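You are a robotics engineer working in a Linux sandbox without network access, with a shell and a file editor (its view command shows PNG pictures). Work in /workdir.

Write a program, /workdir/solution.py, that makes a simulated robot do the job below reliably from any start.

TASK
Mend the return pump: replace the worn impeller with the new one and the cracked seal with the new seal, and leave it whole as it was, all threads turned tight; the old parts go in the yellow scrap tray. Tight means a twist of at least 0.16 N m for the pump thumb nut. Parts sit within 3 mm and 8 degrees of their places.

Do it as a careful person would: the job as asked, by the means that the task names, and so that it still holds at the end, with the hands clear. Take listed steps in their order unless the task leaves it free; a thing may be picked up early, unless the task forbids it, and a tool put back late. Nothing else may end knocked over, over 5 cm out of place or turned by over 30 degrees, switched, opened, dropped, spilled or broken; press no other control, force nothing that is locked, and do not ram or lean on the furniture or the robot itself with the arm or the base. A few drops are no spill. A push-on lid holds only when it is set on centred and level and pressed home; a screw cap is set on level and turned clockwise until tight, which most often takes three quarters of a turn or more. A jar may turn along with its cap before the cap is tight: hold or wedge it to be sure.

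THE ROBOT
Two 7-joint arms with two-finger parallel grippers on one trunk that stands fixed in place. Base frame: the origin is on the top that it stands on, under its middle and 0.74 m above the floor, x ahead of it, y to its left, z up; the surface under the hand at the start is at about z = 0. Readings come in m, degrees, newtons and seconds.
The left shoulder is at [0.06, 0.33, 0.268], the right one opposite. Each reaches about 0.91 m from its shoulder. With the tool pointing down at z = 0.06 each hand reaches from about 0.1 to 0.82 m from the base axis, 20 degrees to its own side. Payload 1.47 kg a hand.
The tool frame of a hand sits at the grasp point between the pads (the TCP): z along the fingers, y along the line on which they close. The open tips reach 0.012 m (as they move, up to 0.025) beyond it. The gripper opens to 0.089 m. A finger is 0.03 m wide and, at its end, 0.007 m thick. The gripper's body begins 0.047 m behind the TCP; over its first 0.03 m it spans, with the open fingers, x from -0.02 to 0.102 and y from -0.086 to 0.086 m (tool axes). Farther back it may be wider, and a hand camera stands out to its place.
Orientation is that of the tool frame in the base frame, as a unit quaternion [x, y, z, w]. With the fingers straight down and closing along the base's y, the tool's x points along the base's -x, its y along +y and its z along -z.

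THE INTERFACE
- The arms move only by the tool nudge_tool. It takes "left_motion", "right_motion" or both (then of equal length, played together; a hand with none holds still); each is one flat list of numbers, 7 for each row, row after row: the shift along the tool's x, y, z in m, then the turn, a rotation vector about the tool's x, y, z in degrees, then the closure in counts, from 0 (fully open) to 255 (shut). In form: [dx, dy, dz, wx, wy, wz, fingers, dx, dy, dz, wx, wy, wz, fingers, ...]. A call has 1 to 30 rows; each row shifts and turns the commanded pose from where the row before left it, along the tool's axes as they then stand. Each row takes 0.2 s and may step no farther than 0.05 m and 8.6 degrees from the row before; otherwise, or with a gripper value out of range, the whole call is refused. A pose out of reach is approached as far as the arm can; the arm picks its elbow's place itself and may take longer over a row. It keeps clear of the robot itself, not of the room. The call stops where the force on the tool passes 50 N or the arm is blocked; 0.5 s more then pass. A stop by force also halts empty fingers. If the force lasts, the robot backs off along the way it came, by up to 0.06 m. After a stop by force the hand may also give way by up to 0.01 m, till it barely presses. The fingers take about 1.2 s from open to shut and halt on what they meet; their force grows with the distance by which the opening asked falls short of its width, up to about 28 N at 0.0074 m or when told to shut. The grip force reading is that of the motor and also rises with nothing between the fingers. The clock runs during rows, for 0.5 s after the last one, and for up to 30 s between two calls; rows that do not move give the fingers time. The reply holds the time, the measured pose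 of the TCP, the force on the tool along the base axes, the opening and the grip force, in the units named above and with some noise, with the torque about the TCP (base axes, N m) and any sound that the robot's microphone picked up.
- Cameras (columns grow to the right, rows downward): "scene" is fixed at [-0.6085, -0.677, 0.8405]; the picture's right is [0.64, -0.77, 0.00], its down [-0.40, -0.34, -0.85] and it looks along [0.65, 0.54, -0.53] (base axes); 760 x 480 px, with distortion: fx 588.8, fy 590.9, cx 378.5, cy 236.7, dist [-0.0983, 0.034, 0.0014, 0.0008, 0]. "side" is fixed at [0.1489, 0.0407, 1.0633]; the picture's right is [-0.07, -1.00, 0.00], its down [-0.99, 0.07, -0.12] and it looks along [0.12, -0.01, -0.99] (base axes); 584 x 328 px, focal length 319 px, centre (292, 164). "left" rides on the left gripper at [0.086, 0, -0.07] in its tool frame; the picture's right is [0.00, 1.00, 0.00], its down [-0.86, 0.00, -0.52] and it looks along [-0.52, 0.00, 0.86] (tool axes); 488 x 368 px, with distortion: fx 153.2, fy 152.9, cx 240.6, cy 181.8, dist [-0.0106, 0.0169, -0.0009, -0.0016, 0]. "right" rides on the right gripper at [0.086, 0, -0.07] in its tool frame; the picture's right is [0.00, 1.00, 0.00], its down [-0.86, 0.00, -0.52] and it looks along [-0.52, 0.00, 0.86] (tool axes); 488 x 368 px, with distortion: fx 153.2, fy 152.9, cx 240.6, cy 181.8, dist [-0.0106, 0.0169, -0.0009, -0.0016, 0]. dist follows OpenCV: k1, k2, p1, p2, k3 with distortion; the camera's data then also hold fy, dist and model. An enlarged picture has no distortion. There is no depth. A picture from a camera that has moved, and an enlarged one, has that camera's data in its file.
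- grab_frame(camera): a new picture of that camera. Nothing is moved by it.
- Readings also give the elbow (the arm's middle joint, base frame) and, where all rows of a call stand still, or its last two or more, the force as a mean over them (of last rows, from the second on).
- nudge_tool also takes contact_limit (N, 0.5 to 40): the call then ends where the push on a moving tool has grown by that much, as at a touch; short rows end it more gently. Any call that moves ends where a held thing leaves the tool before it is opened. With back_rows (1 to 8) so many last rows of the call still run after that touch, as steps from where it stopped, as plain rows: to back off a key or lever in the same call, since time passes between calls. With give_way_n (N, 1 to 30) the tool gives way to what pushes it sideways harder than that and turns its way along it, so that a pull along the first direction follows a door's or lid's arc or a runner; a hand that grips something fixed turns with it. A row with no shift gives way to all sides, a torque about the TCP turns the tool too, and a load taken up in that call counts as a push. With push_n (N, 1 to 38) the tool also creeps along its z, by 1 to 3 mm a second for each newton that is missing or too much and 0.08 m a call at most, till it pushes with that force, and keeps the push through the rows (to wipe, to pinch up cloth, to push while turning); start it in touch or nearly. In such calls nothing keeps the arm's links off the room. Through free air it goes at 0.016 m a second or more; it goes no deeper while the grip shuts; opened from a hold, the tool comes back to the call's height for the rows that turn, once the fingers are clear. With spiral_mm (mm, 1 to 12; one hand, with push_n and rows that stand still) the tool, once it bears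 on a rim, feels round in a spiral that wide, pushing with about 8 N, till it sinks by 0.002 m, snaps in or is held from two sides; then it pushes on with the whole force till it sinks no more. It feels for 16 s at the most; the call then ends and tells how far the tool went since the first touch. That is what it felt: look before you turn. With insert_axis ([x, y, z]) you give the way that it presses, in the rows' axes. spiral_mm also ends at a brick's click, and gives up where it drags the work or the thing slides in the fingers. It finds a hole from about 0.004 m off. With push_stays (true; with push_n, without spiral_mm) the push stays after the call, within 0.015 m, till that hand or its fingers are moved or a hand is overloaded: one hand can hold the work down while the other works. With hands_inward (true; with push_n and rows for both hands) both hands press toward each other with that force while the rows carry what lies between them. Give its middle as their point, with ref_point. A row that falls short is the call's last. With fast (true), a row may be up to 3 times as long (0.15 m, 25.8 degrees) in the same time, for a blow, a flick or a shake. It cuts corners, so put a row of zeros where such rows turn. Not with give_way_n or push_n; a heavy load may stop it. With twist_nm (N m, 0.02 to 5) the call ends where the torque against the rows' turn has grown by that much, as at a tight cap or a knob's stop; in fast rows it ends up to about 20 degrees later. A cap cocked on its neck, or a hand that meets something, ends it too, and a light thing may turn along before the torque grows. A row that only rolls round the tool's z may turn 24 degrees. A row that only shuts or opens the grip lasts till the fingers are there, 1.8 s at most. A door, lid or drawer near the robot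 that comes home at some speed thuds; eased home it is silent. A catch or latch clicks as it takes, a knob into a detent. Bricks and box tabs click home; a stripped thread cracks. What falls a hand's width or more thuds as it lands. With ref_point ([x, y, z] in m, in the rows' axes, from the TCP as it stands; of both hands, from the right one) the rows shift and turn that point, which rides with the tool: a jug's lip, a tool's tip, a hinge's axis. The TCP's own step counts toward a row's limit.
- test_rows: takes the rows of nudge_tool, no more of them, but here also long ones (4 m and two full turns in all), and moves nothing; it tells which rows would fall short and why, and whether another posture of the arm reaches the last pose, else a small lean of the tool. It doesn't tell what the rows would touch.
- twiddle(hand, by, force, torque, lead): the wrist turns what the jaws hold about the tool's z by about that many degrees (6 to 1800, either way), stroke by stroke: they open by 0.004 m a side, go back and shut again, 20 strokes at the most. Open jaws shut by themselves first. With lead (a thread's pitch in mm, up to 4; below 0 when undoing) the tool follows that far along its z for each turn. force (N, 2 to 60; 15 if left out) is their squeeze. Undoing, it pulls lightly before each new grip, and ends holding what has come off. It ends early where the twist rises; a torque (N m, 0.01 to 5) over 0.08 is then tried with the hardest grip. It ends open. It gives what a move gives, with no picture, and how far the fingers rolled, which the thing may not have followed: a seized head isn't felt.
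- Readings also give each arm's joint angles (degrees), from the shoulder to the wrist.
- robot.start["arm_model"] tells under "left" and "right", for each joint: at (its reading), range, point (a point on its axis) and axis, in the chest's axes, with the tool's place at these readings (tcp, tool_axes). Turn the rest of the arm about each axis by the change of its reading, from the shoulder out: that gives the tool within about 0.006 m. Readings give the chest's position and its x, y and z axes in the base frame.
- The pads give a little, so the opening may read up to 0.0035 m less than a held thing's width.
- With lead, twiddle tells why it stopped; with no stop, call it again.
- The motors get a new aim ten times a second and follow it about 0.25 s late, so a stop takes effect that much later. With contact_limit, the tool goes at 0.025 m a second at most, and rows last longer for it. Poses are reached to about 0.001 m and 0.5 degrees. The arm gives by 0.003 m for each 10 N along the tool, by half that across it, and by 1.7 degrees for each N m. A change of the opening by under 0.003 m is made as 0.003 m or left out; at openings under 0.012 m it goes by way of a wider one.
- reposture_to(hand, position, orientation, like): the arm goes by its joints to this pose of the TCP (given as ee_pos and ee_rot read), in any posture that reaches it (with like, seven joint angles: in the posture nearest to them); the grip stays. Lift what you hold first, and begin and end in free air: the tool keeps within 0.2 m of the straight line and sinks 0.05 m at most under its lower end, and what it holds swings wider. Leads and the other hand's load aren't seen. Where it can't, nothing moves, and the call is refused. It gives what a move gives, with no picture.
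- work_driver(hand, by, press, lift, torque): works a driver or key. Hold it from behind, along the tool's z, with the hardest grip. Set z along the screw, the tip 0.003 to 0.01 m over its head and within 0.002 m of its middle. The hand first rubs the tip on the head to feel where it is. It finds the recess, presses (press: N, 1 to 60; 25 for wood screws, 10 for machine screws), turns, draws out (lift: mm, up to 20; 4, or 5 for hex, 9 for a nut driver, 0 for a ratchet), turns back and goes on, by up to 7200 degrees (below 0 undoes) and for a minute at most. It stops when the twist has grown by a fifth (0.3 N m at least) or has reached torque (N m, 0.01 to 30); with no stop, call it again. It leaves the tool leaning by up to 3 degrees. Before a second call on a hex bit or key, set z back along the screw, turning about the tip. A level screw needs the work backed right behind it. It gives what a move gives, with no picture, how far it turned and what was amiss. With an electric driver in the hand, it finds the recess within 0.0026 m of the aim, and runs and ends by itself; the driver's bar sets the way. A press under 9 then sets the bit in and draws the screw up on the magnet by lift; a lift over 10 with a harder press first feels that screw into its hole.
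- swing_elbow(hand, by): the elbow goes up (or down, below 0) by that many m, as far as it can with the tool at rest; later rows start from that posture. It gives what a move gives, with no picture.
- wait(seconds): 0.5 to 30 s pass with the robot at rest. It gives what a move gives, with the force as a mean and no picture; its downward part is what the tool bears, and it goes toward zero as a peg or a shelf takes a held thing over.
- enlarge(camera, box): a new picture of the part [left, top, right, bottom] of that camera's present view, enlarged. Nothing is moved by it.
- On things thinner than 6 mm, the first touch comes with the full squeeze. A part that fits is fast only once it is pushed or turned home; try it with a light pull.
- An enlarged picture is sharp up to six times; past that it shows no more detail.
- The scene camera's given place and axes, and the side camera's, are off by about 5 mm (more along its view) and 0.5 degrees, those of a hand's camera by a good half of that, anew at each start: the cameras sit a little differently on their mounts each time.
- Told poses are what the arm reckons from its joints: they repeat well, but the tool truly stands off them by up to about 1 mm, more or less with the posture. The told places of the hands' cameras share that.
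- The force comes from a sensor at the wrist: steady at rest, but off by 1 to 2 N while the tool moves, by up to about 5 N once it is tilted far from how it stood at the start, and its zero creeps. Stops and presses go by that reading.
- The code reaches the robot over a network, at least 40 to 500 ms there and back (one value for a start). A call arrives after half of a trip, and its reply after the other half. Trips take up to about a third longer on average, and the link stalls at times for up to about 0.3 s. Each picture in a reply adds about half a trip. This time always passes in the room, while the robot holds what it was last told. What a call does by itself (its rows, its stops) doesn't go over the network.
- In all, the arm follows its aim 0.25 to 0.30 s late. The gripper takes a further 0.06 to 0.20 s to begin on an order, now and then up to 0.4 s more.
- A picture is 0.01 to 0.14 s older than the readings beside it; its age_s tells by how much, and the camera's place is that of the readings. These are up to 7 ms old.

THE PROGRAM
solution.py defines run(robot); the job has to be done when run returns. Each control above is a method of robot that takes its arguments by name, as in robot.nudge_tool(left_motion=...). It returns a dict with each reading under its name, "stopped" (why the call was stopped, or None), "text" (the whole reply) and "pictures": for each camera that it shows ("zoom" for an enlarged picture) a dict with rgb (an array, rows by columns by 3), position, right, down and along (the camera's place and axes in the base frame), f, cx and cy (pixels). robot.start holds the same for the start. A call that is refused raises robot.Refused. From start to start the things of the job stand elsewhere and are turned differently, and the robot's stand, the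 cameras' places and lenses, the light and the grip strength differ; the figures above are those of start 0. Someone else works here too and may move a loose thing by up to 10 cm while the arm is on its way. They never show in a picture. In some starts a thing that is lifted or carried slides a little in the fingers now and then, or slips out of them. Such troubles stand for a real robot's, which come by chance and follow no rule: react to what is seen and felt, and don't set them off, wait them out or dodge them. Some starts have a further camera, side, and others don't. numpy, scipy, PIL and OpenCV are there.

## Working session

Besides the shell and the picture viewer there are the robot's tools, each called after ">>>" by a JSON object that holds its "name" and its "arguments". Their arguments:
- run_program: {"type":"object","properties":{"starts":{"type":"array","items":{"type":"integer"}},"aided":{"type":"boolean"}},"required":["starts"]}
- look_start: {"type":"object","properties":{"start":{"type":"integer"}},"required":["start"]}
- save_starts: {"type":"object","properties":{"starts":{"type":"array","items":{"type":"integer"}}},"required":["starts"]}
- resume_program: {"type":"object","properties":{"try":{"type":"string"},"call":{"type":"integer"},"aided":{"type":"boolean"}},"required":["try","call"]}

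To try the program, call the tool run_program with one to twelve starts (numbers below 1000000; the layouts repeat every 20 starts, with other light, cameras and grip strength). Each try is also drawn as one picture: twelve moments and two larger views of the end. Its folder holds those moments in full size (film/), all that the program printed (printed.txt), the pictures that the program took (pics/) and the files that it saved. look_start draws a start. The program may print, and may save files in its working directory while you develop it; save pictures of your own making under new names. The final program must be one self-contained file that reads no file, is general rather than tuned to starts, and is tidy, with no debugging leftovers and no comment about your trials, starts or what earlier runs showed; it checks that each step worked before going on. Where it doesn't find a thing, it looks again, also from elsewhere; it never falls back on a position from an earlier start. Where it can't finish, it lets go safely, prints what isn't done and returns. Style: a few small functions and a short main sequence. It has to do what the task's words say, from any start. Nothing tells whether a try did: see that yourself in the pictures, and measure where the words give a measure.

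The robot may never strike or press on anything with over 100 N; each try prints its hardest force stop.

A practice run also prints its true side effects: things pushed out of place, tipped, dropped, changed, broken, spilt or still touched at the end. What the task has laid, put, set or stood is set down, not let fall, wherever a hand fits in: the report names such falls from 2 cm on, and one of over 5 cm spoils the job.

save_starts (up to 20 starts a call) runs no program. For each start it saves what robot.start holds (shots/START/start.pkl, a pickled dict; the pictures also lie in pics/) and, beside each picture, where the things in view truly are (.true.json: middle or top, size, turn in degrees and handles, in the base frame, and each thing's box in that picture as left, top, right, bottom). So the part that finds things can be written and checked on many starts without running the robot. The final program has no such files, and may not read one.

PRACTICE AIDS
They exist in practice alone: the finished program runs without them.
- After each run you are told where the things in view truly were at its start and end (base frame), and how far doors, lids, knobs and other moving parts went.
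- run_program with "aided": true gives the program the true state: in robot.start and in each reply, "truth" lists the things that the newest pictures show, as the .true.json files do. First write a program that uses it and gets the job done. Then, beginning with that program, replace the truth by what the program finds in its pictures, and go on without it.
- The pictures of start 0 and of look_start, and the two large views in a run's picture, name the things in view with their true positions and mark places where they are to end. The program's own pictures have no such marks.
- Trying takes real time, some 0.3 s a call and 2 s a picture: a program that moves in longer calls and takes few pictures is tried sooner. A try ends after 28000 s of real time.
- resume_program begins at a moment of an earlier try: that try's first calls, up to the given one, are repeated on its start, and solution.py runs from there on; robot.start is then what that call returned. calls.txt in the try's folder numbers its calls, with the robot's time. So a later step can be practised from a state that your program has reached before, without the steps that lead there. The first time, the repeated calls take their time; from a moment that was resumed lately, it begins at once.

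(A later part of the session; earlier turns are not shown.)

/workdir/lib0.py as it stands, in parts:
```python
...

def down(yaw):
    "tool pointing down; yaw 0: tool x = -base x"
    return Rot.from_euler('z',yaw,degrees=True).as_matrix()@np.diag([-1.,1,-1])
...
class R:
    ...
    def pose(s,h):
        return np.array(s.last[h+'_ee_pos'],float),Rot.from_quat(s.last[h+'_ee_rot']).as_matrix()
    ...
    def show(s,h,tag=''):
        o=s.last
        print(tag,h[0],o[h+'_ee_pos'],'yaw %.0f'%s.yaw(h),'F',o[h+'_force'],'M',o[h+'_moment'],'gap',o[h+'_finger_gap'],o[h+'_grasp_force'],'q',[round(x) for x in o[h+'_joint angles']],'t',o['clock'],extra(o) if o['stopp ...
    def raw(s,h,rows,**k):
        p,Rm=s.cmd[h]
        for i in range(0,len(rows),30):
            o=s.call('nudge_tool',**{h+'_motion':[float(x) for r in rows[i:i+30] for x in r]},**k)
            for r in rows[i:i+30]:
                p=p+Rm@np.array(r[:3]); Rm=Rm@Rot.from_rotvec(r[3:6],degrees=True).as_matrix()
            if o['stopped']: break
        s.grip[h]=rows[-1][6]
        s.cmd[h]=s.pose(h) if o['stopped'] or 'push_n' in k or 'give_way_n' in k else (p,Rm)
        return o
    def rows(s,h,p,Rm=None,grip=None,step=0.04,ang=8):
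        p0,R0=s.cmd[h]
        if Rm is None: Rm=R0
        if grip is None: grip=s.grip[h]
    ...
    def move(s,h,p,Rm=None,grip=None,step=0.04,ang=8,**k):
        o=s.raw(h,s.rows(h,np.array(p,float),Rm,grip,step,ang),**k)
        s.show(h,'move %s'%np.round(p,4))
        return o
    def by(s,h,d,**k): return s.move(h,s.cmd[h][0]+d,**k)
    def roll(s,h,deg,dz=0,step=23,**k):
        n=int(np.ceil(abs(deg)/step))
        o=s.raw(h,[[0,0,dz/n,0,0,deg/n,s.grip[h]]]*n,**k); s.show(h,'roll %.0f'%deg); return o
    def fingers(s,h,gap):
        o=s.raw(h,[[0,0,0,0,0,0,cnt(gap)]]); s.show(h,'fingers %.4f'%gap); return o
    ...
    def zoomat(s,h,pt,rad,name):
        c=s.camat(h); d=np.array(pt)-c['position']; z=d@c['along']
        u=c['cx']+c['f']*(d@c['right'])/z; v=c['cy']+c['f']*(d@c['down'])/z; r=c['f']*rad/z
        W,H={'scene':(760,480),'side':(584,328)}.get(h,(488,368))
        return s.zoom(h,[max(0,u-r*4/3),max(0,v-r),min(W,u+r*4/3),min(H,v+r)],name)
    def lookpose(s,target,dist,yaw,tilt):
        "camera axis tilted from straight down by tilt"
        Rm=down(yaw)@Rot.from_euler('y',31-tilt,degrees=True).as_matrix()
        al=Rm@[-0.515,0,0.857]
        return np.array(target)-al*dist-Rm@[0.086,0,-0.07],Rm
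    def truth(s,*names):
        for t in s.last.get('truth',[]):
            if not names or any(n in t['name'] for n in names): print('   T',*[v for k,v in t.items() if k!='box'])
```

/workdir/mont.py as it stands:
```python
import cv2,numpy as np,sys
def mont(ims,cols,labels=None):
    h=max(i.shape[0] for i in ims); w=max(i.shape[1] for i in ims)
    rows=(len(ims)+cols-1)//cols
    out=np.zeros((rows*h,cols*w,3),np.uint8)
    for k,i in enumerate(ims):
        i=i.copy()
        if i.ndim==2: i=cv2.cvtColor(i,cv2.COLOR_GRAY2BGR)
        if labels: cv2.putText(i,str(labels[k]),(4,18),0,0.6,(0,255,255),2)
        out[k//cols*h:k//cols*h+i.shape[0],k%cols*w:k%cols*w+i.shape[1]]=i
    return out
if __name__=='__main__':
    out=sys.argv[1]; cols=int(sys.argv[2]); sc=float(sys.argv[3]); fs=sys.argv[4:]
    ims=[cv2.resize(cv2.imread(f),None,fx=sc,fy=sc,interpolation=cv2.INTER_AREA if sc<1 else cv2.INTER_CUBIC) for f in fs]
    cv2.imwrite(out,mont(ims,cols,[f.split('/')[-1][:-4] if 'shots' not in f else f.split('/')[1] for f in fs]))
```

>>> {"name": "run_program", "arguments": {"starts": [0], "aided": true}}

```text
start 0: the program ran to its end; ended at 131 s after 82 calls; force stops 0; side effects: svc nut is still touched; picture: runs/005_start0/film.png
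truly, at the start (base frame, m): new seal middle [0.273, -0.354, 0.02], turned -78.0 degrees; new impeller middle [0.27, -0.054, 0.026], turned -58.0 degrees; pump cover middle [0.197, -0.03, 0.108], turned -90.0 degrees; pump thumb nut middle [0.21, 0.018, 0.118], turned -90.0 degrees; pump thumb nut middle [0.21, -0.078, 0.118], turned -90.0 degrees; svc scrap top [0.188, 0.192, 0.004], turned -54.0 degrees; pump leaflet middle [0.561, 0.042, 0.133], turned -99.0 degrees; spares board middle [0.264, -0.315, 0.016], turned -78.0 degrees
truly, at the end (base frame, m): new seal middle [0.273, -0.354, 0.02], turned -78.0 degrees; new impeller middle [0.27, -0.054, 0.026], turned -58.0 degrees; pump cover middle [0.197, -0.03, 0.108], turned -90.0 degrees; pump thumb nut middle [0.21, 0.018, 0.118], turned -90.0 degrees; pump thumb nut middle [0.21, -0.078, 0.157], turned 62.0 degrees; cracked seal middle [0.21, -0.03, 0.081], turned -90.0 degrees; svc scrap top [0.188, 0.192, 0.004], turned -54.0 degrees; spares board middle [0.264, -0.315, 0.016], turned -78.0 degrees; yellow scrap tray middle [0.188, 0.192, 0.015], turned -54.0 degrees; pump leaflet middle [0.561, 0.042, 0.133], turned -99.0 degrees
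4, -0.3] M [0.05, -0.01, 0.0] gap 0.0333 0.0 q [96, -36, -37, 157, -25, 56, -171] t 110.2 
roll 210 r [0.2099, -0.0775, 0.1478] yaw -140 F [0.3, -0.6, -0.5] M [0.08, 0.04, 0.0] gap 0.0333 0.1 q [55, -30, 4, 158, 3, 51, 17] t 112.8 
fingers 0.0000 r [0.2102, -0.0779, 0.1479] yaw -140 F [1.8, -2.2, -0.1] M [0.03, -0.06, -0.03] gap 0.024 27.8 q [55, -30, 4, 158, 3, 51, 17] t 114.0 
roll -210 r [0.2103, -0.0778, 0.1486] yaw 70 F [0.6, 0.9, -3.1] M [0.11, -0.05, -0.01] gap 0.024 27.5 q [95, -36, -36, 157, -24, 56, -171] t 117.4 
["right joints allow a turn about the tool's z of: [360.0, -40.0]"]
move [ 0.21   -0.078   0.1478] r [0.2103, -0.0778, 0.1486] yaw 70 F [2.5, 4.9, -11.8] M [0.24, -0.09, -0.02] gap 0.024 28.3 q [95, -36, -36, 157, -24, 56, -171] t 118.2 
   T pump thumb nut [0.21, 0.018, 0.118] [0.025, 0.024, 0.017] -90.0 0 [0.109, 0.126]
   T pump thumb nut [0.21, -0.078, 0.123] [0.025, 0.024, 0.017] -149.0 0 [0.115, 0.132]
pull [2.72, 4.38, -11.0]
move [ 0.21   -0.078   0.1448] r [0.2103, -0.0777, 0.1486] yaw 70 F [0.5, 0.7, -3.7] M [0.1, 0.05, 0.02] gap 0.024 28.3 q [95, -36, -36, 157, -24, 56, -171] t 120.1 
fingers 0.0330 r [0.2103, -0.0775, 0.1493] yaw 70 F [0.0, -0.5, -0.2] M [0.07, -0.02, 0.0] gap 0.0333 0.0 q [95, -35, -36, 157, -24, 56, -171] t 122.1 
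roll 210 r [0.2098, -0.0776, 0.1494] yaw -140 F [0.0, -0.6, -0.7] M [0.07, -0.01, 0.0] gap 0.0333 0.1 q [54, -30, 5, 158, 4, 52, 17] t 124.9 
fingers 0.0000 r [0.2103, -0.0777, 0.1497] yaw -140 F [1.8, -2.6, 0.3] M [0.07, -0.04, -0.01] gap 0.0243 28.4 q [54, -30, 5, 158, 3, 52, 17] t 126.1 
roll -210 r [0.2098, -0.0779, 0.1499] yaw 70 F [0.0, -0.7, -0.5] M [0.04, -0.04, 0.0] gap 0.0243 28.2 q [96, -36, -36, 157, -25, 56, -171] t 128.7 
["right joints allow a turn about the tool's z of: [360.0, -40.0]"]
move [ 0.21   -0.078   0.1484] r [0.2105, -0.0775, 0.1533] yaw 70 F [0.2, -0.6, -0.5] M [0.08, 0.02, 0.0] gap 0.0243 28.1 q [96, -36, -36, 157, -25, 57, -171] t 129.5 
   T pump thumb nut [0.21, 0.018, 0.118] [0.025, 0.024, 0.017] -90.0 0 [0.109, 0.126]
   T pump thumb nut [0.211, -0.077, 0.127] [0.025, 0.024, 0.017] 62.0 0 [0.118, 0.135]
pull [0.28, -0.67, -0.31]
move [ 0.21   -0.078   0.1784] r [0.2099, -0.0779, 0.1835] yaw 70 F [0.0, -0.2, 0.0] M [0.04, -0.01, 0.0] gap 0.0243 27.8 q [99, -41, -37, 153, -26, 64, -168] t 131.3 
   T pump thumb nut [0.21, 0.018, 0.118] [0.025, 0.024, 0.017] -90.0 0 [0.109, 0.126]
   T pump thumb nut [0.21, -0.078, 0.157] [0.025, 0.024, 0.017] 62.0 0 [0.148, 0.165]
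```

```bash
cd /workdir; D=$(ls -d runs/*|tail -1); cat $D/printed.txt | grep -v "0.018, 0.118" | cut -c1-250
```

```text
move [0.35 0.35 0.35] l [0.3502, 0.3497, 0.3514] yaw 0 F [0.0, 0.0, 0.2] M [0.0, 0.0, 0.0] gap 0.0888 0.1 q [24, -39, -19, 128, -12, 89, -170] t 3.0 
move [ 0.21  -0.078  0.25 ] r [0.2098, -0.077, 0.2496] yaw -0 F [0.0, -0.3, -0.3] M [0.04, 0.0, 0.0] gap 0.0888 0.1 q [82, -38, -18, 145, -12, 72, -109] t 5.2 
["right joints allow a turn about the tool's z of: [350.0, -130.0]"]
fingers 0.0360 r [0.21, -0.0772, 0.2495] yaw -0 F [0.1, -0.4, -0.3] M [0.05, 0.01, 0.0] gap 0.0357 0.0 q [82, -38, -18, 145, -12, 72, -109] t 6.8 
move [ 0.21  -0.078  0.18 ] r [0.21, -0.0773, 0.18] yaw -60 F [0.2, -0.2, 0.1] M [0.04, 0.03, 0.0] gap 0.0357 0.1 q [68, -33, -9, 155, -6, 58, -55] t 9.0 
["right joints allow a turn about the tool's z of: [290.0, -170.0]"]
move [ 0.21  -0.078  0.18 ] r [0.2101, -0.0776, 0.1799] yaw -140 F [-0.2, -0.5, 0.3] M [0.07, -0.03, 0.0] gap 0.0357 0.0 q [51, -33, 8, 155, 5, 58, 15] t 11.6 
["right joints allow a turn about the tool's z of: [210.0, -250.0]"]
move [ 0.21  -0.078  0.139] r [0.2097, -0.0779, 0.139] yaw -140 F [0.3, -0.3, -0.1] M [0.03, 0.05, 0.0] gap 0.0357 0.1 q [51, -28, 9, 159, 5, 50, 15] t 12.6 
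["right joints allow a turn about the tool's z of: [210.0, -240.0]"]
fingers 0.0000 r [0.2098, -0.0781, 0.1392] yaw -140 F [1.5, -1.2, -0.1] M [-0.1, -0.03, 0.07] gap 0.0249 28.2 q [51, -28, 9, 159, 5, 50, 15] t 14.0 
roll -210 r [0.2101, -0.0777, 0.1399] yaw 70 F [0.1, -0.2, 0.5] M [0.05, -0.1, -0.01] gap 0.0249 28.3 q [94, -34, -35, 158, -24, 53, -172] t 16.6 
["right joints allow a turn about the tool's z of: [360.0, -30.0]"]
move [ 0.21   -0.078   0.1426] r [0.21, -0.0777, 0.1399] yaw 70 F [1.7, 3.4, -7.8] M [0.08, -0.11, -0.02] gap 0.0249 27.8 q [95, -34, -36, 158, -25, 54, -171] t 17.4 
   T pump thumb nut [0.21, -0.078, 0.118] [0.025, 0.024, 0.017] 119.0 0 [0.11, 0.127]
pull [1.48, 3.15, -7.32]
move [ 0.21   -0.078   0.1396] r [0.21, -0.0777, 0.1399] yaw 70 F [-0.2, 0.9, -0.3] M [0.0, -0.21, 0.01] gap 0.0249 28.2 q [97, -35, -38, 158, -26, 54, -170] t 20.0 
fingers 0.0330 r [0.2101, -0.0776, 0.1401] yaw 70 F [-0.1, -0.6, -0.2] M [0.09, -0.01, 0.0] gap 0.0327 0.0 q [96, -35, -38, 158, -26, 54, -170] t 22.4 
roll 210 r [0.21, -0.0773, 0.1403] yaw -140 F [0.1, -0.3, -0.2] M [0.04, 0.01, 0.0] gap 0.0327 0.1 q [56, -28, 3, 159, 2, 50, 18] t 25.0 
fingers 0.0000 r [0.2103, -0.0776, 0.1403] yaw -140 F [1.4, -1.9, 0.2] M [0.01, -0.01, -0.01] gap 0.0243 28.1 q [56, -28, 3, 159, 2, 50, 18] t 26.4 
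roll -210 r [0.21, -0.0781, 0.141] yaw 70 F [-2.0, -2.1, 0.1] M [0.08, 0.06, -0.03] gap 0.0243 27.9 q [96, -35, -37, 158, -26, 54, -171] t 29.0 
["right joints allow a turn about the tool's z of: [360.0, -30.0]"]
move [ 0.21   -0.078   0.1432] r [0.2099, -0.0781, 0.141] yaw 70 F [1.3, -3.4, -5.0] M [0.07, -0.02, 0.0] gap 0.0243 28.0 q [96, -35, -37, 158, -25, 54, -171] t 29.8 
   T pump thumb nut [0.21, -0.078, 0.119] [0.025, 0.024, 0.017] -31.0 0 [0.11, 0.127]
pull [1.0, -3.17, -5.64]
move [ 0.21   -0.078   0.1402] r [0.21, -0.0781, 0.1409] yaw 70 F [-2.1, -3.4, -0.9] M [-0.02, 0.1, -0.01] gap 0.0243 28.2 q [96, -35, -37, 158, -25, 54, -171] t 31.6 
fingers 0.0330 r [0.2101, -0.0773, 0.1413] yaw 70 F [-0.1, -0.7, 0.1] M [0.1, -0.02, 0.0] gap 0.0336 0.1 q [96, -35, -37, 158, -25, 54, -171] t 32.8 
roll 210 r [0.21, -0.0773, 0.1409] yaw -140 F [0.0, -0.8, 0.0] M [0.11, -0.01, 0.0] gap 0.0336 0.0 q [57, -28, 3, 159, 2, 50, 18] t 35.4 
fingers 0.0000 r [0.2103, -0.0777, 0.1408] yaw -140 F [1.4, -2.6, -0.1] M [0.1, -0.06, -0.01] gap 0.024 28.1 q [57, -28, 3, 159, 2, 50, 18] t 36.6 
roll -210 r [0.21, -0.0783, 0.1414] yaw 70 F [-0.3, -3.4, 0.0] M [0.1, 0.14, -0.02] gap 0.024 28.5 q [96, -35, -38, 158, -26, 54, -171] t 39.3 
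["right joints allow a turn about the tool's z of: [360.0, -30.0]"]
move [ 0.21   -0.078   0.1437] r [0.21, -0.0782, 0.1414] yaw 70 F [2.5, -1.5, -8.3] M [0.07, 0.12, 0.03] gap 0.024 27.8 q [96, -35, -38, 158, -26, 54, -171] t 40.1 
   T pump thumb nut [0.21, -0.078, 0.119] [0.025, 0.024, 0.017] 180.0 0 [0.111, 0.128]
pull [2.1, -2.16, -8.16]
move [ 0.21   -0.078   0.1407] r [0.21, -0.0782, 0.1414] yaw 70 F [0.2, -5.8, -0.7] M [0.02, 0.15, 0.01] gap 0.024 27.4 q [96, -35, -38, 158, -26, 54, -171] t 42.0 
fingers 0.0330 r [0.2101, -0.0781, 0.1414] yaw 70 F [0.0, -0.6, -0.2] M [0.09, -0.01, 0.0] gap 0.0333 0.1 q [96, -35, -38, 158, -26, 54, -171] t 44.0 
roll 210 r [0.2101, -0.0772, 0.1424] yaw -140 F [-0.2, -0.3, 0.3] M [0.05, -0.03, -0.01] gap 0.0333 0.1 q [56, -28, 4, 159, 2, 50, 18] t 46.6 
fingers 0.0000 r [0.2106, -0.0775, 0.1424] yaw -140 F [1.2, -0.7, 0.5] M [0.0, -0.14, 0.02] gap 0.0243 28.4 q [56, -29, 4, 159, 2, 50, 17] t 48.0 
roll -210 r [0.2097, -0.0785, 0.1429] yaw 70 F [0.1, -4.9, 2.3] M [0.02, -0.03, -0.03] gap 0.024 28.1 q [96, -35, -36, 158, -25, 55, -171] t 50.6 
["right joints allow a turn about the tool's z of: [360.0, -30.0]"]
move [ 0.21   -0.078   0.1443] r [0.2097, -0.0785, 0.1429] yaw 70 F [1.7, -2.1, -6.3] M [0.05, -0.04, 0.0] gap 0.024 27.9 q [95, -35, -36, 158, -25, 55, -171] t 51.4 
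   T pump thumb nut [0.21, -0.078, 0.12] [0.025, 0.024, 0.017] 31.0 0 [0.111, 0.128]
pull [1.59, -2.59, -6.38]
move [ 0.21   -0.078   0.1413] r [0.2096, -0.0785, 0.1429] yaw 70 F [-0.7, -6.6, 1.4] M [-0.01, -0.1, -0.03] gap 0.024 28.6 q [95, -35, -36, 158, -25, 55, -170] t 53.2 
fingers 0.0330 r [0.2096, -0.0784, 0.143] yaw 70 F [-0.1, -0.4, -0.1] M [0.07, -0.02, 0.0] gap 0.0333 0.1 q [95, -35, -36, 158, -25, 55, -170] t 54.7 
roll 210 r [0.2102, -0.0771, 0.1427] yaw -140 F [0.0, -0.2, -0.4] M [0.02, -0.01, 0.0] gap 0.0333 0.2 q [55, -29, 4, 159, 3, 50, 18] t 57.3 
fingers 0.0000 r [0.2106, -0.0774, 0.1429] yaw -140 F [1.6, -2.1, 0.1] M [0.01, -0.07, -0.02] gap 0.0249 28.0 q [55, -29, 4, 159, 3, 50, 17] t 58.7 
roll -210 r [0.2098, -0.0787, 0.1436] yaw 70 F [-0.5, -4.8, -0.2] M [0.01, -0.11, -0.02] gap 0.0249 28.0 q [97, -36, -38, 157, -26, 55, -170] t 61.3 
["right joints allow a turn about the tool's z of: [360.0, -30.0]"]
move [ 0.21   -0.078   0.1449] r [0.2098, -0.0787, 0.1436] yaw 70 F [1.6, -1.9, -9.5] M [-0.01, -0.13, 0.02] gap 0.0249 28.2 q [97, -36, -38, 157, -26, 55, -170] t 62.1 
   T pump thumb nut [0.21, -0.078, 0.121] [0.025, 0.024, 0.017] -119.0 0 [0.112, 0.129]
pull [1.01, -2.6, -9.46]
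move [ 0.21   -0.078   0.1419] r [0.2098, -0.0786, 0.1436] yaw 70 F [-1.1, -6.2, -1.9] M [-0.11, -0.2, -0.02] gap 0.0243 28.1 q [97, -35, -38, 157, -26, 55, -170] t 63.9 
fingers 0.0330 r [0.2098, -0.0785, 0.1437] yaw 70 F [-0.3, -0.5, -0.4] M [0.07, -0.05, 0.0] gap 0.0336 0.1 q [97, -35, -37, 157, -26, 55, -170] t 66.0 
roll 210 r [0.2104, -0.0774, 0.1441] yaw -140 F [0.3, -0.3, -0.5] M [0.05, 0.03, -0.01] gap 0.0336 0.1 q [56, -29, 3, 159, 2, 50, 18] t 68.7 
fingers 0.0000 r [0.2107, -0.0777, 0.1441] yaw -140 F [1.3, -2.0, 0.0] M [0.08, -0.02, 0.0] gap 0.0249 27.7 q [56, -29, 3, 159, 2, 50, 17] t 69.8 
roll -210 r [0.21, -0.0783, 0.1446] yaw 70 F [-0.5, -4.8, -0.2] M [0.08, 0.03, -0.02] gap 0.0249 27.9 q [96, -35, -37, 157, -25, 55, -171] t 72.5 
["right joints allow a turn about the tool's z of: [360.0, -40.0]"]
move [ 0.21   -0.078   0.1455] r [0.21, -0.0783, 0.1446] yaw 70 F [1.6, -2.7, -9.0] M [0.12, 0.07, 0.03] gap 0.0249 27.7 q [96, -35, -37, 157, -25, 55, -171] t 73.2 
   T pump thumb nut [0.21, -0.078, 0.121] [0.025, 0.024, 0.017] 92.0 0 [0.113, 0.13]
pull [1.6, -2.76, -9.08]
move [ 0.21   -0.078   0.1425] r [0.2101, -0.0783, 0.1446] yaw 70 F [-0.1, -6.6, -1.5] M [0.04, 0.1, 0.02] gap 0.0249 28.0 q [96, -35, -37, 157, -25, 55, -171] t 75.1 
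fingers 0.0330 r [0.2102, -0.078, 0.1448] yaw 70 F [0.2, -0.5, -0.4] M [0.07, 0.02, 0.0] gap 0.0327 0.0 q [96, -35, -37, 157, -25, 55, -171] t 76.9 
roll 210 r [0.2099, -0.077, 0.145] yaw -140 F [0.0, -0.6, -0.4] M [0.08, -0.01, 0.0] gap 0.0327 0.1 q [55, -29, 4, 158, 3, 50, 17] t 79.5 
fingers 0.0000 r [0.2104, -0.0774, 0.1451] yaw -140 F [2.1, -2.2, 0.2] M [0.02, 0.0, -0.02] gap 0.0249 28.0 q [55, -29, 4, 158, 2, 50, 17] t 80.7 
roll -210 r [0.2101, -0.0783, 0.1455] yaw 70 F [0.1, -5.5, -0.2] M [0.06, 0.02, -0.03] gap 0.0249 28.0 q [96, -35, -36, 157, -25, 55, -171] t 83.3 
["right joints allow a turn about the tool's z of: [360.0, -40.0]"]
move [ 0.21   -0.078   0.1461] r [0.21, -0.0783, 0.1456] yaw 70 F [2.2, -1.9, -8.3] M [-0.03, 0.13, 0.03] gap 0.0249 27.8 q [96, -35, -36, 157, -25, 55, -171] t 84.1 
   T pump thumb nut [0.21, -0.078, 0.122] [0.025, 0.024, 0.017] -58.0 0 [0.113, 0.13]
pull [2.01, -2.18, -8.73]
move [ 0.21   -0.078   0.1431] r [0.21, -0.0783, 0.1456] yaw 70 F [0.4, -5.7, -1.3] M [-0.04, 0.15, 0.0] gap 0.0249 27.4 q [95, -35, -36, 157, -25, 55, -171] t 86.0 
fingers 0.0330 r [0.2101, -0.0783, 0.1455] yaw 70 F [0.0, -0.3, -0.1] M [0.04, -0.02, -0.01] gap 0.0327 0.0 q [95, -35, -36, 157, -25, 55, -171] t 88.0 
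roll 210 r [0.21, -0.0777, 0.1464] yaw -140 F [0.0, -0.2, 0.2] M [0.04, -0.01, 0.0] gap 0.0327 0.0 q [55, -29, 5, 158, 3, 51, 17] t 90.6 
fingers 0.0000 r [0.2104, -0.0779, 0.1467] yaw -140 F [1.6, -2.1, 0.3] M [0.04, -0.06, -0.02] gap 0.0249 28.1 q [55, -29, 4, 158, 3, 51, 17] t 92.0 
roll -210 r [0.21, -0.078, 0.1473] yaw 70 F [-0.9, -4.1, 1.8] M [0.03, 0.01, -0.02] gap 0.0249 27.8 q [97, -36, -38, 157, -26, 56, -170] t 94.8 
["right joints allow a turn about the tool's z of: [360.0, -40.0]"]
move [ 0.21   -0.078   0.1466] r [0.2099, -0.078, 0.1474] yaw 70 F [1.4, -2.9, -6.6] M [-0.03, -0.04, 0.03] gap 0.0249 27.6 q [97, -36, -37, 157, -26, 56, -170] t 95.6 
   T pump thumb nut [0.21, -0.078, 0.122] [0.025, 0.024, 0.017] 152.0 0 [0.114, 0.131]
pull [0.99, -2.94, -6.58]
move [ 0.21   -0.078   0.1436] r [0.2099, -0.078, 0.1474] yaw 70 F [-0.9, -6.3, 0.8] M [-0.13, -0.04, 0.02] gap 0.0249 27.9 q [97, -36, -37, 157, -26, 56, -170] t 97.5 
fingers 0.0330 r [0.2099, -0.078, 0.1473] yaw 70 F [0.0, -0.2, -0.2] M [0.04, -0.01, 0.0] gap 0.0336 0.0 q [97, -36, -37, 157, -26, 56, -170] t 99.1 
roll 210 r [0.2102, -0.0774, 0.1471] yaw -140 F [0.0, -0.5, -0.3] M [0.08, -0.01, 0.0] gap 0.0336 0.0 q [56, -29, 4, 158, 2, 51, 18] t 101.7 
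fingers 0.0000 r [0.2105, -0.0777, 0.1472] yaw -140 F [1.1, -1.8, -0.1] M [0.01, -0.08, 0.02] gap 0.024 27.6 q [56, -29, 3, 158, 2, 51, 18] t 103.1 
roll -210 r [0.2099, -0.078, 0.1474] yaw 70 F [-0.7, -4.3, -0.4] M [0.05, 0.13, -0.02] gap 0.024 28.0 q [96, -36, -37, 157, -25, 56, -170] t 105.7 
["right joints allow a turn about the tool's z of: [360.0, -40.0]"]
move [ 0.21   -0.078   0.1472] r [0.2099, -0.078, 0.1474] yaw 70 F [1.3, -2.9, -9.0] M [0.04, 0.08, -0.02] gap 0.024 28.1 q [96, -36, -37, 157, -25, 56, -170] t 106.6 
   T pump thumb nut [0.21, -0.078, 0.123] [0.025, 0.024, 0.017] 0.0 0 [0.114, 0.131]
pull [1.36, -3.11, -9.17]
move [ 0.21   -0.078   0.1442] r [0.2099, -0.078, 0.1474] yaw 70 F [-0.2, -7.1, -1.6] M [0.06, 0.17, 0.02] gap 0.024 28.0 q [96, -36, -37, 157, -25, 56, -170] t 108.4 
fingers 0.0330 r [0.2101, -0.0778, 0.1476] yaw 70 F [0.0, -0.4, -0.3] M [0.05, -0.01, 0.0] gap 0.0333 0.0 q [96, -36, -37, 157, -25, 56, -171] t 110.2 
roll 210 r [0.2099, -0.0775, 0.1478] yaw -140 F [0.3, -0.6, -0.5] M [0.08, 0.04, 0.0] gap 0.0333 0.1 q [55, -30, 4, 158, 3, 51, 17] t 112.8 
fingers 0.0000 r [0.2102, -0.0779, 0.1479] yaw -140 F [1.8, -2.2, -0.1] M [0.03, -0.06, -0.03] gap 0.024 27.8 q [55, -30, 4, 158, 3, 51, 17] t 114.0 
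roll -210 r [0.2103, -0.0778, 0.1486] yaw 70 F [0.6, 0.9, -3.1] M [0.11, -0.05, -0.01] gap 0.024 27.5 q [95, -36, -36, 157, -24, 56, -171] t 117.4 
["right joints allow a turn about the tool's z of: [360.0, -40.0]"]
move [ 0.21   -0.078   0.1478] r [0.2103, -0.0778, 0.1486] yaw 70 F [2.5, 4.9, -11.8] M [0.24, -0.09, -0.02] gap 0.024 28.3 q [95, -36, -36, 157, -24, 56, -171] t 118.2 
   T pump thumb nut [0.21, -0.078, 0.123] [0.025, 0.024, 0.017] -149.0 0 [0.115, 0.132]
pull [2.72, 4.38, -11.0]
move [ 0.21   -0.078   0.1448] r [0.2103, -0.0777, 0.1486] yaw 70 F [0.5, 0.7, -3.7] M [0.1, 0.05, 0.02] gap 0.024 28.3 q [95, -36, -36, 157, -24, 56, -171] t 120.1 
fingers 0.0330 r [0.2103, -0.0775, 0.1493] yaw 70 F [0.0, -0.5, -0.2] M [0.07, -0.02, 0.0] gap 0.0333 0.0 q [95, -35, -36, 157, -24, 56, -171] t 122.1 
roll 210 r [0.2098, -0.0776, 0.1494] yaw -140 F [0.0, -0.6, -0.7] M [0.07, -0.01, 0.0] gap 0.0333 0.1 q [54, -30, 5, 158, 4, 52, 17] t 124.9 
fingers 0.0000 r [0.2103, -0.0777, 0.1497] yaw -140 F [1.8, -2.6, 0.3] M [0.07, -0.04, -0.01] gap 0.0243 28.4 q [54, -30, 5, 158, 3, 52, 17] t 126.1 
roll -210 r [0.2098, -0.0779, 0.1499] yaw 70 F [0.0, -0.7, -0.5] M [0.04, -0.04, 0.0] gap 0.0243 28.2 q [96, -36, -36, 157, -25, 56, -171] t 128.7 
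["right joints allow a turn about the tool's z of: [360.0, -40.0]"]
move [ 0.21   -0.078   0.1484] r [0.2105, -0.0775, 0.1533] yaw 70 F [0.2, -0.6, -0.5] M [0.08, 0.02, 0.0] gap 0.0243 28.1 q [96, -36, -36, 157, -25, 57, -171] t 129.5 
   T pump thumb nut [0.211, -0.077, 0.127] [0.025, 0.024, 0.017] 62.0 0 [0.118, 0.135]
pull [0.28, -0.67, -0.31]
move [ 0.21   -0.078   0.1784] r [0.2099, -0.0779, 0.1835] yaw 70 F [0.0, -0.2, 0.0] M [0.04, -0.01, 0.0] gap 0.0243 27.8 q [99, -41, -37, 153, -26, 64, -168] t 131.3 
   T pump thumb nut [0.21, -0.078, 0.157] [0.025, 0.024, 0.017] 62.0 0 [0.148, 0.165]
```

```bash
cd /workdir; python3 - <<'E'
s=open('lib0.py').read()
s=s.replace("def down(yaw):","_f=open('log.txt','w')\ndef log(*a): print(*a,file=_f,flush=True)\ndef down(yaw):")
s=s.replace("        print(tag,","        log(tag,").replace("print('   T'","log('   T'")
s=s.replace("""else (p,Rm)
""","""else (p,Rm)
        if np.linalg.norm(o[h+'_force'])<1.5:
            e=s.pose(h)[0]-s.cmd[h][0]
            s.cmd[h]=(s.cmd[h][0]+e*(1 if np.linalg.norm(e)>0.001 else 0.4),s.cmd[h][1])
""")
open('lib0.py','w').write(s)
E
cat > body.py <<'E'
def setdown(r,h,x,y,z,yaw=None,gap=0.04):
    r.move(h,[x,y,r.cmd[h][0][2]],None if yaw is None else down(yaw))
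    r.move(h,[x,y,z+0.008])
    r.move(h,[x,y,z-0.01],step=0.002,contact_limit=2.5)
    r.fingers(h,gap)
    r.move(h,[x,y,0.2])
def run(robot):
    r=R(robot); h='right'
    r.move(h,[0.21,-0.078,0.2],down(0))
    r.zoomat(h,[0.21,-0.078,0.11],0.025,'stud')
    setdown(r,h,0.2,-0.16,0.03,0,0.036); r.truth('nut')
    r.move(h,[0.21,0.018,0.2],down(-70))
    r.move(h,[0.21,0.018,0.18],down(-150))
    r.move(h,[0.21,0.018,0.139])
    for i in range(14):
        r.fingers(h,0.0)
        r.roll(h,-210,dz=-0.00058)
        if i>8:
            o=r.by(h,[0,0,0.003]); r.truth('nut')
            if abs(o[h+'_force'][2])<2.5: break
            r.by(h,[0,0,-0.003])
        r.fingers(h,0.033)
        r.roll(h,210)
    r.by(h,[0,0,0.05]);
    setdown(r,h,0.15,-0.16,0.03,0,0.044); r.truth('nut')
    p,Rm=r.lookpose([0.21,-0.03,0.1],0.17,0,0)
    r.move(h,p,Rm); r.zoomat(h,[0.21,-0.03,0.1],0.05,'covtop')
    r.move(h,[0.21,-0.03,0.2],down(0))
    r.move(h,[0.21,-0.03,0.142],down(0))
    r.zoomat(h,[0.21,-0.03,0.11],0.05,'covgrip')
    r.fingers(h,0)
    for i in range(5):
        r.by(h,[0,0,0.004]); r.truth('cover')
    r.by(h,[0,0,0.04]); r.truth('cover','seal','imp')
    r.zoomat(h,[0.21,-0.03,0.13],0.07,'covup')
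    r.zoomat('scene',[0.21,-0.03,0.13],0.08,'covup2')
    r.move(h,[0.36,-0.17,0.2]);
    r.move(h,[0.36,-0.17,0.08]);
    r.move(h,[0.36,-0.17,0.04],step=0.002,contact_limit=2.5); r.truth('cover')
    r.fingers(h,0.06); r.truth('cover')
    r.move(h,[0.36,-0.17,0.2])
    p,Rm=r.lookpose([0.21,-0.03,0.085],0.16,0,0)
    r.move(h,p,Rm); r.zoomat(h,[0.21,-0.03,0.085],0.045,'intop'); r.truth()
    p,Rm=r.lookpose([0.21,-0.03,0.085],0.16,0,45)
    r.move(h,p,Rm); r.zoomat(h,[0.21,-0.03,0.085],0.045,'inobl'); r.truth()
    r.move(h,[0.21,-0.03,0.2],down(0))
E
cat lib0.py body.py > solution.py
```

```text
(no output)
```

>>> {"name": "resume_program", "arguments": {"try": "005_start0", "call": 82, "aided": true}}

```text
start 0: the program crashed; ended at 260 s after 74 calls; force stops 0; side effects: svc cover is still touched; picture: runs/006_start0/film.png
truly, at the start (base frame, m): new seal middle [0.273, -0.354, 0.02], turned -78.0 degrees; new impeller middle [0.27, -0.054, 0.026], turned -58.0 degrees; pump cover middle [0.197, -0.03, 0.108], turned -90.0 degrees; pump thumb nut middle [0.21, 0.018, 0.118], turned -90.0 degrees; pump thumb nut middle [0.21, -0.078, 0.118], turned -90.0 degrees; svc scrap top [0.188, 0.192, 0.004], turned -54.0 degrees; pump leaflet middle [0.561, 0.042, 0.133], turned -99.0 degrees; spares board middle [0.264, -0.315, 0.016], turned -78.0 degrees
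truly, at the end (base frame, m): new seal middle [0.273, -0.354, 0.02], turned -78.0 degrees; new impeller middle [0.27, -0.054, 0.026], turned -58.0 degrees; pump cover middle [0.197, -0.03, 0.168], turned -90.0 degrees; pump thumb nut middle [0.15, -0.161, 0.009], turned 0.0 degrees; pump thumb nut middle [0.201, -0.16, 0.009], turned -8.0 degrees; worn impeller middle [0.21, -0.03, 0.07], turned -90.0 degrees; cracked seal middle [0.21, -0.03, 0.081], turned -90.0 degrees; svc scrap top [0.188, 0.192, 0.004], turned -54.0 degrees; yellow scrap tray middle [0.188, 0.192, 0.015], turned -54.0 degrees; spares board middle [0.264, -0.315, 0.016], turned -78.0 degrees; pump leaflet middle [0.561, 0.042, 0.133], turned -99.0 degrees
Traceback (most recent call last):
  File "solution.py", line 125, in run
    r.zoomat('scene',[0.21,-0.03,0.13],0.08,'covup2')
    ~~~~~~~~^^^^^^^^^^^^^^^^^^^^^^^^^^^^^^^^^^^^^^^^^
  File "solution.py", line 78, in zoomat
    c=s.camat(h); d=np.array(pt)-c['position']; z=d@c['along']
  File "solution.py", line 74, in camat
    if h in('scene','side'): return s.r.start['pictures'][h]
                                    ~~~~~~~~~~~~~~~~~~~~~^^^
KeyError: 'scene'
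```

```bash
cd /workdir; D=$(ls -d runs/*|tail -1); echo $D; cat $D/log.txt | grep -v "^roll\|^fingers 0.0330\|^fingers 0.0000.*yaw -150" | cut -c1-190;  python3 mont.py v/a.png 4 1 $D/{stud,covtop,covgrip,covup,covup2,intop,inobl}.png
```

```text
runs/006_start0
move [ 0.21  -0.078  0.2  ] r [0.2102, -0.0775, 0.1991] yaw -0 F [0.2, -0.7, -0.2] M [0.1, 0.02, 0.0] gap 0.0243 27.1 q [84, -37, -22, 152, -15, 63, -108] t 133.8 
move [ 0.2    -0.16    0.1991] r [0.1993, -0.1601, 0.1986] yaw -0 F [0.1, -0.3, 0.0] M [0.05, 0.0, -0.01] gap 0.0243 27.9 q [76, -58, -21, 162, -18, 74, -111] t 135.1 
move [ 0.2   -0.16   0.038] r [0.2004, -0.1597, 0.0384] yaw -0 F [-0.1, -0.3, 0.0] M [0.05, -0.03, 0.0] gap 0.0243 28.2 q [73, -28, -34, 177, -32, 30, -110] t 136.7 
move [ 0.2  -0.16  0.02] r [0.2, -0.1602, 0.0348] yaw -0 F [0.2, -0.7, 0.2] M [0.08, -0.02, -0.01] gap 0.0243 28.0 q [73, -27, -34, 178, -32, 29, -110] t 138.1 ["right joints allow a turn ab
fingers 0.0360 r [0.2, -0.1602, 0.0347] yaw -0 F [0.2, -0.5, -0.1] M [0.08, 0.01, -0.01] gap 0.0357 0.0 q [73, -27, -34, 178, -32, 29, -110] t 139.3 
move [ 0.2  -0.16  0.2 ] r [0.1999, -0.1598, 0.1999] yaw -0 F [-0.1, -0.2, 0.0] M [0.03, -0.04, 0.0] gap 0.0357 0.0 q [75, -57, -21, 162, -18, 74, -111] t 140.9 
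   T pump thumb nut [0.21, 0.018, 0.118] [0.025, 0.024, 0.017] -90.0 0 [0.109, 0.126]
   T pump thumb nut [0.201, -0.16, 0.009] [0.025, 0.024, 0.017] -8.0 0 [0.0, 0.017]
move [0.21  0.018 0.2  ] r [0.2107, 0.0182, 0.2001] yaw -70 F [0.1, -0.5, 0.1] M [0.08, 0.0, 0.0] gap 0.0357 0.0 q [72, -15, -5, 138, -2, 58, -42] t 143.3 
move [0.21  0.018 0.18 ] r [0.2106, 0.0175, 0.1795] yaw -150 F [-0.1, -0.3, -0.4] M [0.05, -0.02, -0.01] gap 0.0357 0.0 q [61, -14, 6, 140, 2, 54, 35] t 145.8 
move [0.21  0.018 0.139] r [0.2105, 0.0185, 0.1394] yaw -150 F [0.2, -0.4, -0.1] M [0.06, 0.02, 0.0] gap 0.0357 0.1 q [60, -10, 6, 143, 2, 46, 35] t 146.8 
move [0.2102 0.0184 0.1518] r [0.2101, 0.0184, 0.1487] yaw 60 F [1.9, 3.4, -7.3] M [0.13, -0.05, 0.01] gap 0.0243 28.3 q [83, -12, -16, 143, -5, 48, -170] t 229.2 
   T pump thumb nut [0.21, 0.018, 0.123] [0.025, 0.024, 0.017] -150.0 0 [0.115, 0.132]
   T pump thumb nut [0.201, -0.16, 0.009] [0.025, 0.024, 0.017] -8.0 0 [0.0, 0.017]
move [0.2102 0.0184 0.1488] r [0.2101, 0.0184, 0.1487] yaw 60 F [0.6, -0.2, -1.1] M [0.07, -0.01, 0.01] gap 0.0243 27.6 q [83, -12, -16, 143, -5, 48, -170] t 230.0 
move [0.2101 0.0181 0.1528] r [0.21, 0.018, 0.1531] yaw 60 F [0.3, -0.6, -0.5] M [0.09, 0.03, -0.01] gap 0.0237 28.0 q [81, -12, -14, 142, -4, 49, -170] t 239.1 
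   T pump thumb nut [0.21, 0.018, 0.127] [0.025, 0.024, 0.017] 60.0 0 [0.118, 0.135]
   T pump thumb nut [0.201, -0.16, 0.009] [0.025, 0.024, 0.017] -8.0 0 [0.0, 0.017]
move [0.2101 0.0181 0.2029] r [0.2104, 0.017, 0.2029] yaw 60 F [0.6, -0.6, -0.3] M [0.1, 0.08, -0.01] gap 0.0237 28.0 q [81, -16, -13, 138, -4, 58, -170] t 240.1 
move [ 0.15   -0.16    0.2029] r [0.1501, -0.1588, 0.2027] yaw -0 F [0.1, -0.6, 0.0] M [0.08, 0.0, 0.0] gap 0.0237 28.3 q [65, -62, -2, 165, -2, 77, -115] t 242.3 
move [ 0.15  -0.16   0.038] r [0.1495, -0.1597, 0.039] yaw -0 F [0.3, 0.0, 0.1] M [0.02, 0.03, -0.01] gap 0.0237 28.0 q [108, -68, -74, 178, -74, 68, -74] t 244.8 
move [ 0.15 -0.16  0.02] r [0.1503, -0.1605, 0.0349] yaw -0 F [0.2, -0.8, -0.2] M [0.12, 0.0, -0.01] gap 0.0237 27.9 q [108, -66, -75, 178, -75, 67, -74] t 246.2 ["right joints allow a turn 
fingers 0.0440 r [0.1502, -0.1605, 0.0348] yaw -0 F [0.2, -0.4, -0.3] M [0.06, 0.01, -0.01] gap 0.0441 0.0 q [108, -66, -76, 178, -75, 67, -74] t 247.4 
move [ 0.15 -0.16  0.2 ] r [0.1493, -0.16, 0.2] yaw -0 F [0.1, -0.1, -0.6] M [0.02, 0.0, -0.01] gap 0.0441 0.1 q [114, -80, -37, 162, -36, 94, -76] t 249.1 
   T pump thumb nut [0.15, -0.161, 0.009] [0.025, 0.024, 0.017] 0.0 0 [0.0, 0.017]
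   T pump thumb nut [0.201, -0.16, 0.009] [0.025, 0.024, 0.017] -8.0 0 [0.0, 0.017]
move [ 0.2477 -0.03    0.1657] r [0.2485, -0.0289, 0.1653] yaw -0 F [0.1, -0.4, -0.1] M [0.07, 0.03, -0.03] gap 0.0441 0.2 q [143, -68, -81, 127, -36, 84, -92] t 250.6 
move [ 0.21 -0.03  0.2 ] r [0.2091, -0.0309, 0.2001] yaw -0 F [0.3, -0.3, -0.1] M [0.04, 0.03, 0.0] gap 0.0441 0.0 q [137, -56, -59, 142, -47, 80, -76] t 252.1 
move [ 0.21  -0.03   0.142] r [0.2098, -0.0301, 0.1418] yaw -0 F [-0.1, -0.6, -0.3] M [0.09, -0.02, -0.01] gap 0.0441 0.1 q [138, -55, -68, 147, -53, 72, -74] t 253.1 
fingers 0.0000 r [0.2099, -0.0301, 0.1421] yaw -0 F [0.2, -0.6, 0.1] M [0.08, 0.0, -0.01] gap 0.03 27.7 q [138, -55, -68, 147, -53, 72, -74] t 254.6 
move [ 0.2099 -0.0301  0.146 ] r [0.2098, -0.0302, 0.1461] yaw -0 F [0.2, -0.2, -1.1] M [0.02, 0.02, -0.01] gap 0.03 27.9 q [138, -55, -67, 147, -53, 72, -74] t 255.4 
   T pump cover [0.197, -0.03, 0.112] [0.114, 0.084, 0.05] -90.0 0 [0.087, 0.137]
move [ 0.2099 -0.0301  0.15  ] r [0.2098, -0.0299, 0.1499] yaw -0 F [0.5, -0.8, -0.7] M [0.11, 0.06, -0.01] gap 0.03 27.9 q [138, -55, -67, 146, -52, 73, -75] t 256.2 
   T pump cover [0.197, -0.03, 0.116] [0.114, 0.084, 0.05] -90.0 0 [0.091, 0.141]
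move [ 0.2098 -0.03    0.154 ] r [0.2097, -0.0303, 0.1538] yaw -0 F [0.2, -0.4, -1.1] M [0.04, 0.02, -0.01] gap 0.03 28.0 q [137, -55, -66, 146, -52, 73, -75] t 257.0 
   T pump cover [0.197, -0.03, 0.12] [0.114, 0.084, 0.05] -90.0 0 [0.095, 0.145]
move [ 0.2098 -0.0301  0.1579] r [0.2096, -0.0301, 0.1583] yaw -0 F [0.3, -0.5, -1.0] M [0.07, 0.03, -0.01] gap 0.03 27.8 q [137, -55, -65, 146, -51, 74, -75] t 257.8 
   T pump cover [0.197, -0.03, 0.124] [0.114, 0.084, 0.05] -90.0 0 [0.099, 0.149]
move [ 0.2097 -0.0301  0.1621] r [0.2102, -0.0296, 0.162] yaw -0 F [0.2, -0.3, -1.4] M [0.05, 0.03, -0.01] gap 0.03 27.8 q [137, -55, -65, 145, -50, 74, -75] t 258.6 
   T pump cover [0.198, -0.03, 0.128] [0.114, 0.084, 0.05] -90.0 0 [0.103, 0.153]
move [ 0.2099 -0.0299  0.202 ] r [0.2096, -0.0294, 0.2026] yaw -0 F [-0.1, -0.3, -1.1] M [0.05, -0.02, -0.01] gap 0.03 27.7 q [137, -56, -59, 141, -46, 80, -76] t 259.6 
   T new seal [0.273, -0.354, 0.02] [0.054, 0.054, 0.005] -78.0 0 [0.017, 0.022]
   T new impeller [0.27, -0.054, 0.026] [0.038, 0.038, 0.052] -58.0 0 [0.0, 0.052]
   T pump cover [0.197, -0.03, 0.168] [0.114, 0.084, 0.05] -90.0 0 [0.143, 0.193][ WARN:0@0.025] global loadsave.cpp:275 findDecoder imread_('runs/006_start0/covup2.png'): can't open/read file: check file path/integrity
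Traceback (most recent call last):
  File "/workdir/mont.py", line 14, in <module>
    ims=[cv2.resize(cv2.imread(f),None,fx=sc,fy=sc,interpolation=cv2.INTER_AREA if sc<1 else cv2.INTER_CUBIC) for f in fs]
         ~~~~~~~~~~^^^^^^^^^^^^^^^^^^^^^^^^^^^^^^^^^^^^^^^^^^^^^^^^^^^^^^^^^^^^^^^^^^^^^^^^^^^^^^^^^^^^^^^^^^
cv2.error: OpenCV(4.12.0) /io/opencv/modules/imgproc/src/resize.cpp:4208: error: (-215:Assertion failed) !ssize.empty() in function 'resize'
```

View /workdir/v/a.png

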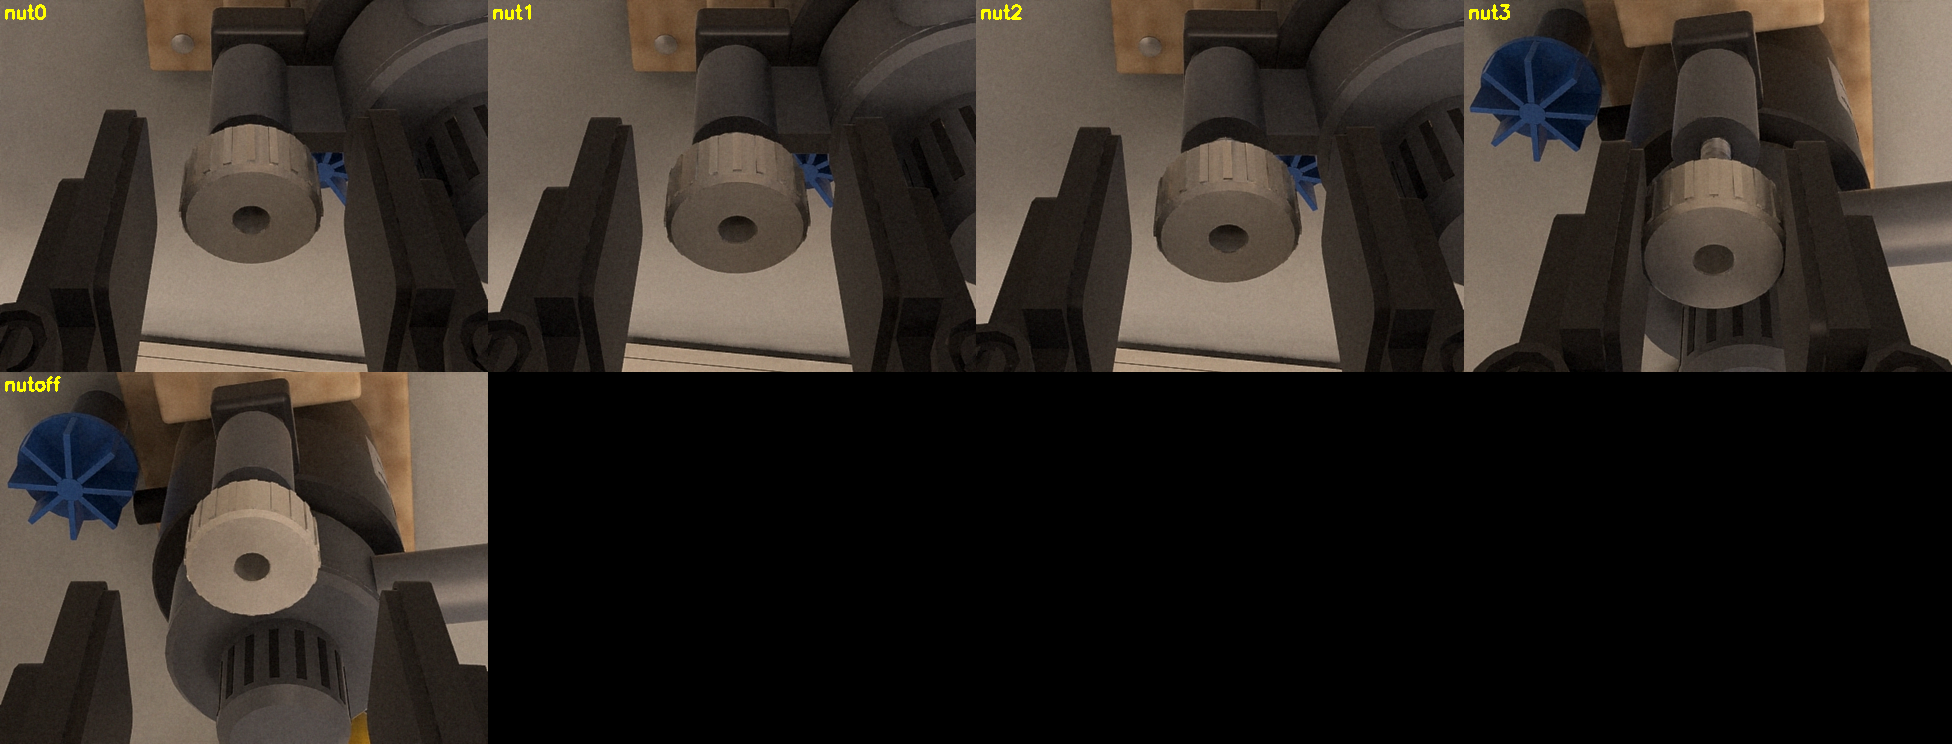

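```bash
cd /workdir; tail -3 runs/006_start0/calls.txt; cat > body.py <<'E'
def run(robot):
    r=R(robot); h='right'
    r.move(h,[0.36,-0.17,0.2]);
    r.move(h,[0.36,-0.17,0.08]);
    r.move(h,[0.36,-0.17,0.04],step=0.002,contact_limit=2.5); r.truth('cover')
    r.fingers(h,0.06); r.truth('cover')
    r.move(h,[0.36,-0.17,0.12]); r.zoomat(h,[0.36,-0.17,0.02],0.06,'covtable')
    r.move(h,[0.36,-0.17,0.2])
    p,Rm=r.lookpose([0.21,-0.03,0.085],0.18,0,0)
    r.move(h,p,Rm); r.zoomat(h,[0.21,-0.03,0.085],0.045,'intop'); r.truth('worn','crack')
    p,Rm=r.lookpose([0.21,-0.03,0.085],0.17,0,45)
    r.move(h,p,Rm); r.zoomat(h,[0.21,-0.03,0.085],0.045,'inobl')
    r.move(h,[0.21,-0.03,0.2],down(0))
    r.move(h,[0.21,-0.03,0.16],down(-90))
    r.fingers(h,0.05)
    r.move(h,[0.21,-0.03,0.11],down(-90)); r.zoomat(h,[0.21,-0.03,0.085],0.035,'impgrip')
    r.fingers(h,0)
    for i in range(6):
        r.by(h,[0,0,0.004]); r.truth('worn')
    r.by(h,[0,0,0.03]); r.truth('worn'); r.zoomat(h,[0.21,-0.03,0.11],0.05,'impup')
    r.move(h,[0.188,0.192,0.2],down(-90))
    r.move(h,[0.188,0.192,0.08]);
    r.move(h,[0.188,0.192,0.04],step=0.002,contact_limit=2.5); r.truth('worn')
    r.fingers(h,0.06); r.by(h,[0,0,0.12]); r.truth('worn')
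    p,Rm=r.lookpose([0.21,-0.03,0.085],0.18,0,0)
    r.move(h,[0.21,-0.03,0.2],down(0))
    r.move(h,p,Rm); r.zoomat(h,[0.21,-0.03,0.085],0.035,'intop2'); r.truth('worn','crack')
    p,Rm=r.lookpose([0.21,-0.03,0.085],0.15,0,45)
    r.move(h,p,Rm); r.zoomat(h,[0.21,-0.03,0.085],0.035,'inobl2')
    r.move(h,[0.21,-0.03,0.2],down(0))
E
cat lib0.py body.py > solution.py
```

```text
154 258.6 s nudge_tool
155 259.6 s nudge_tool
156 259.6 s enlarge
```

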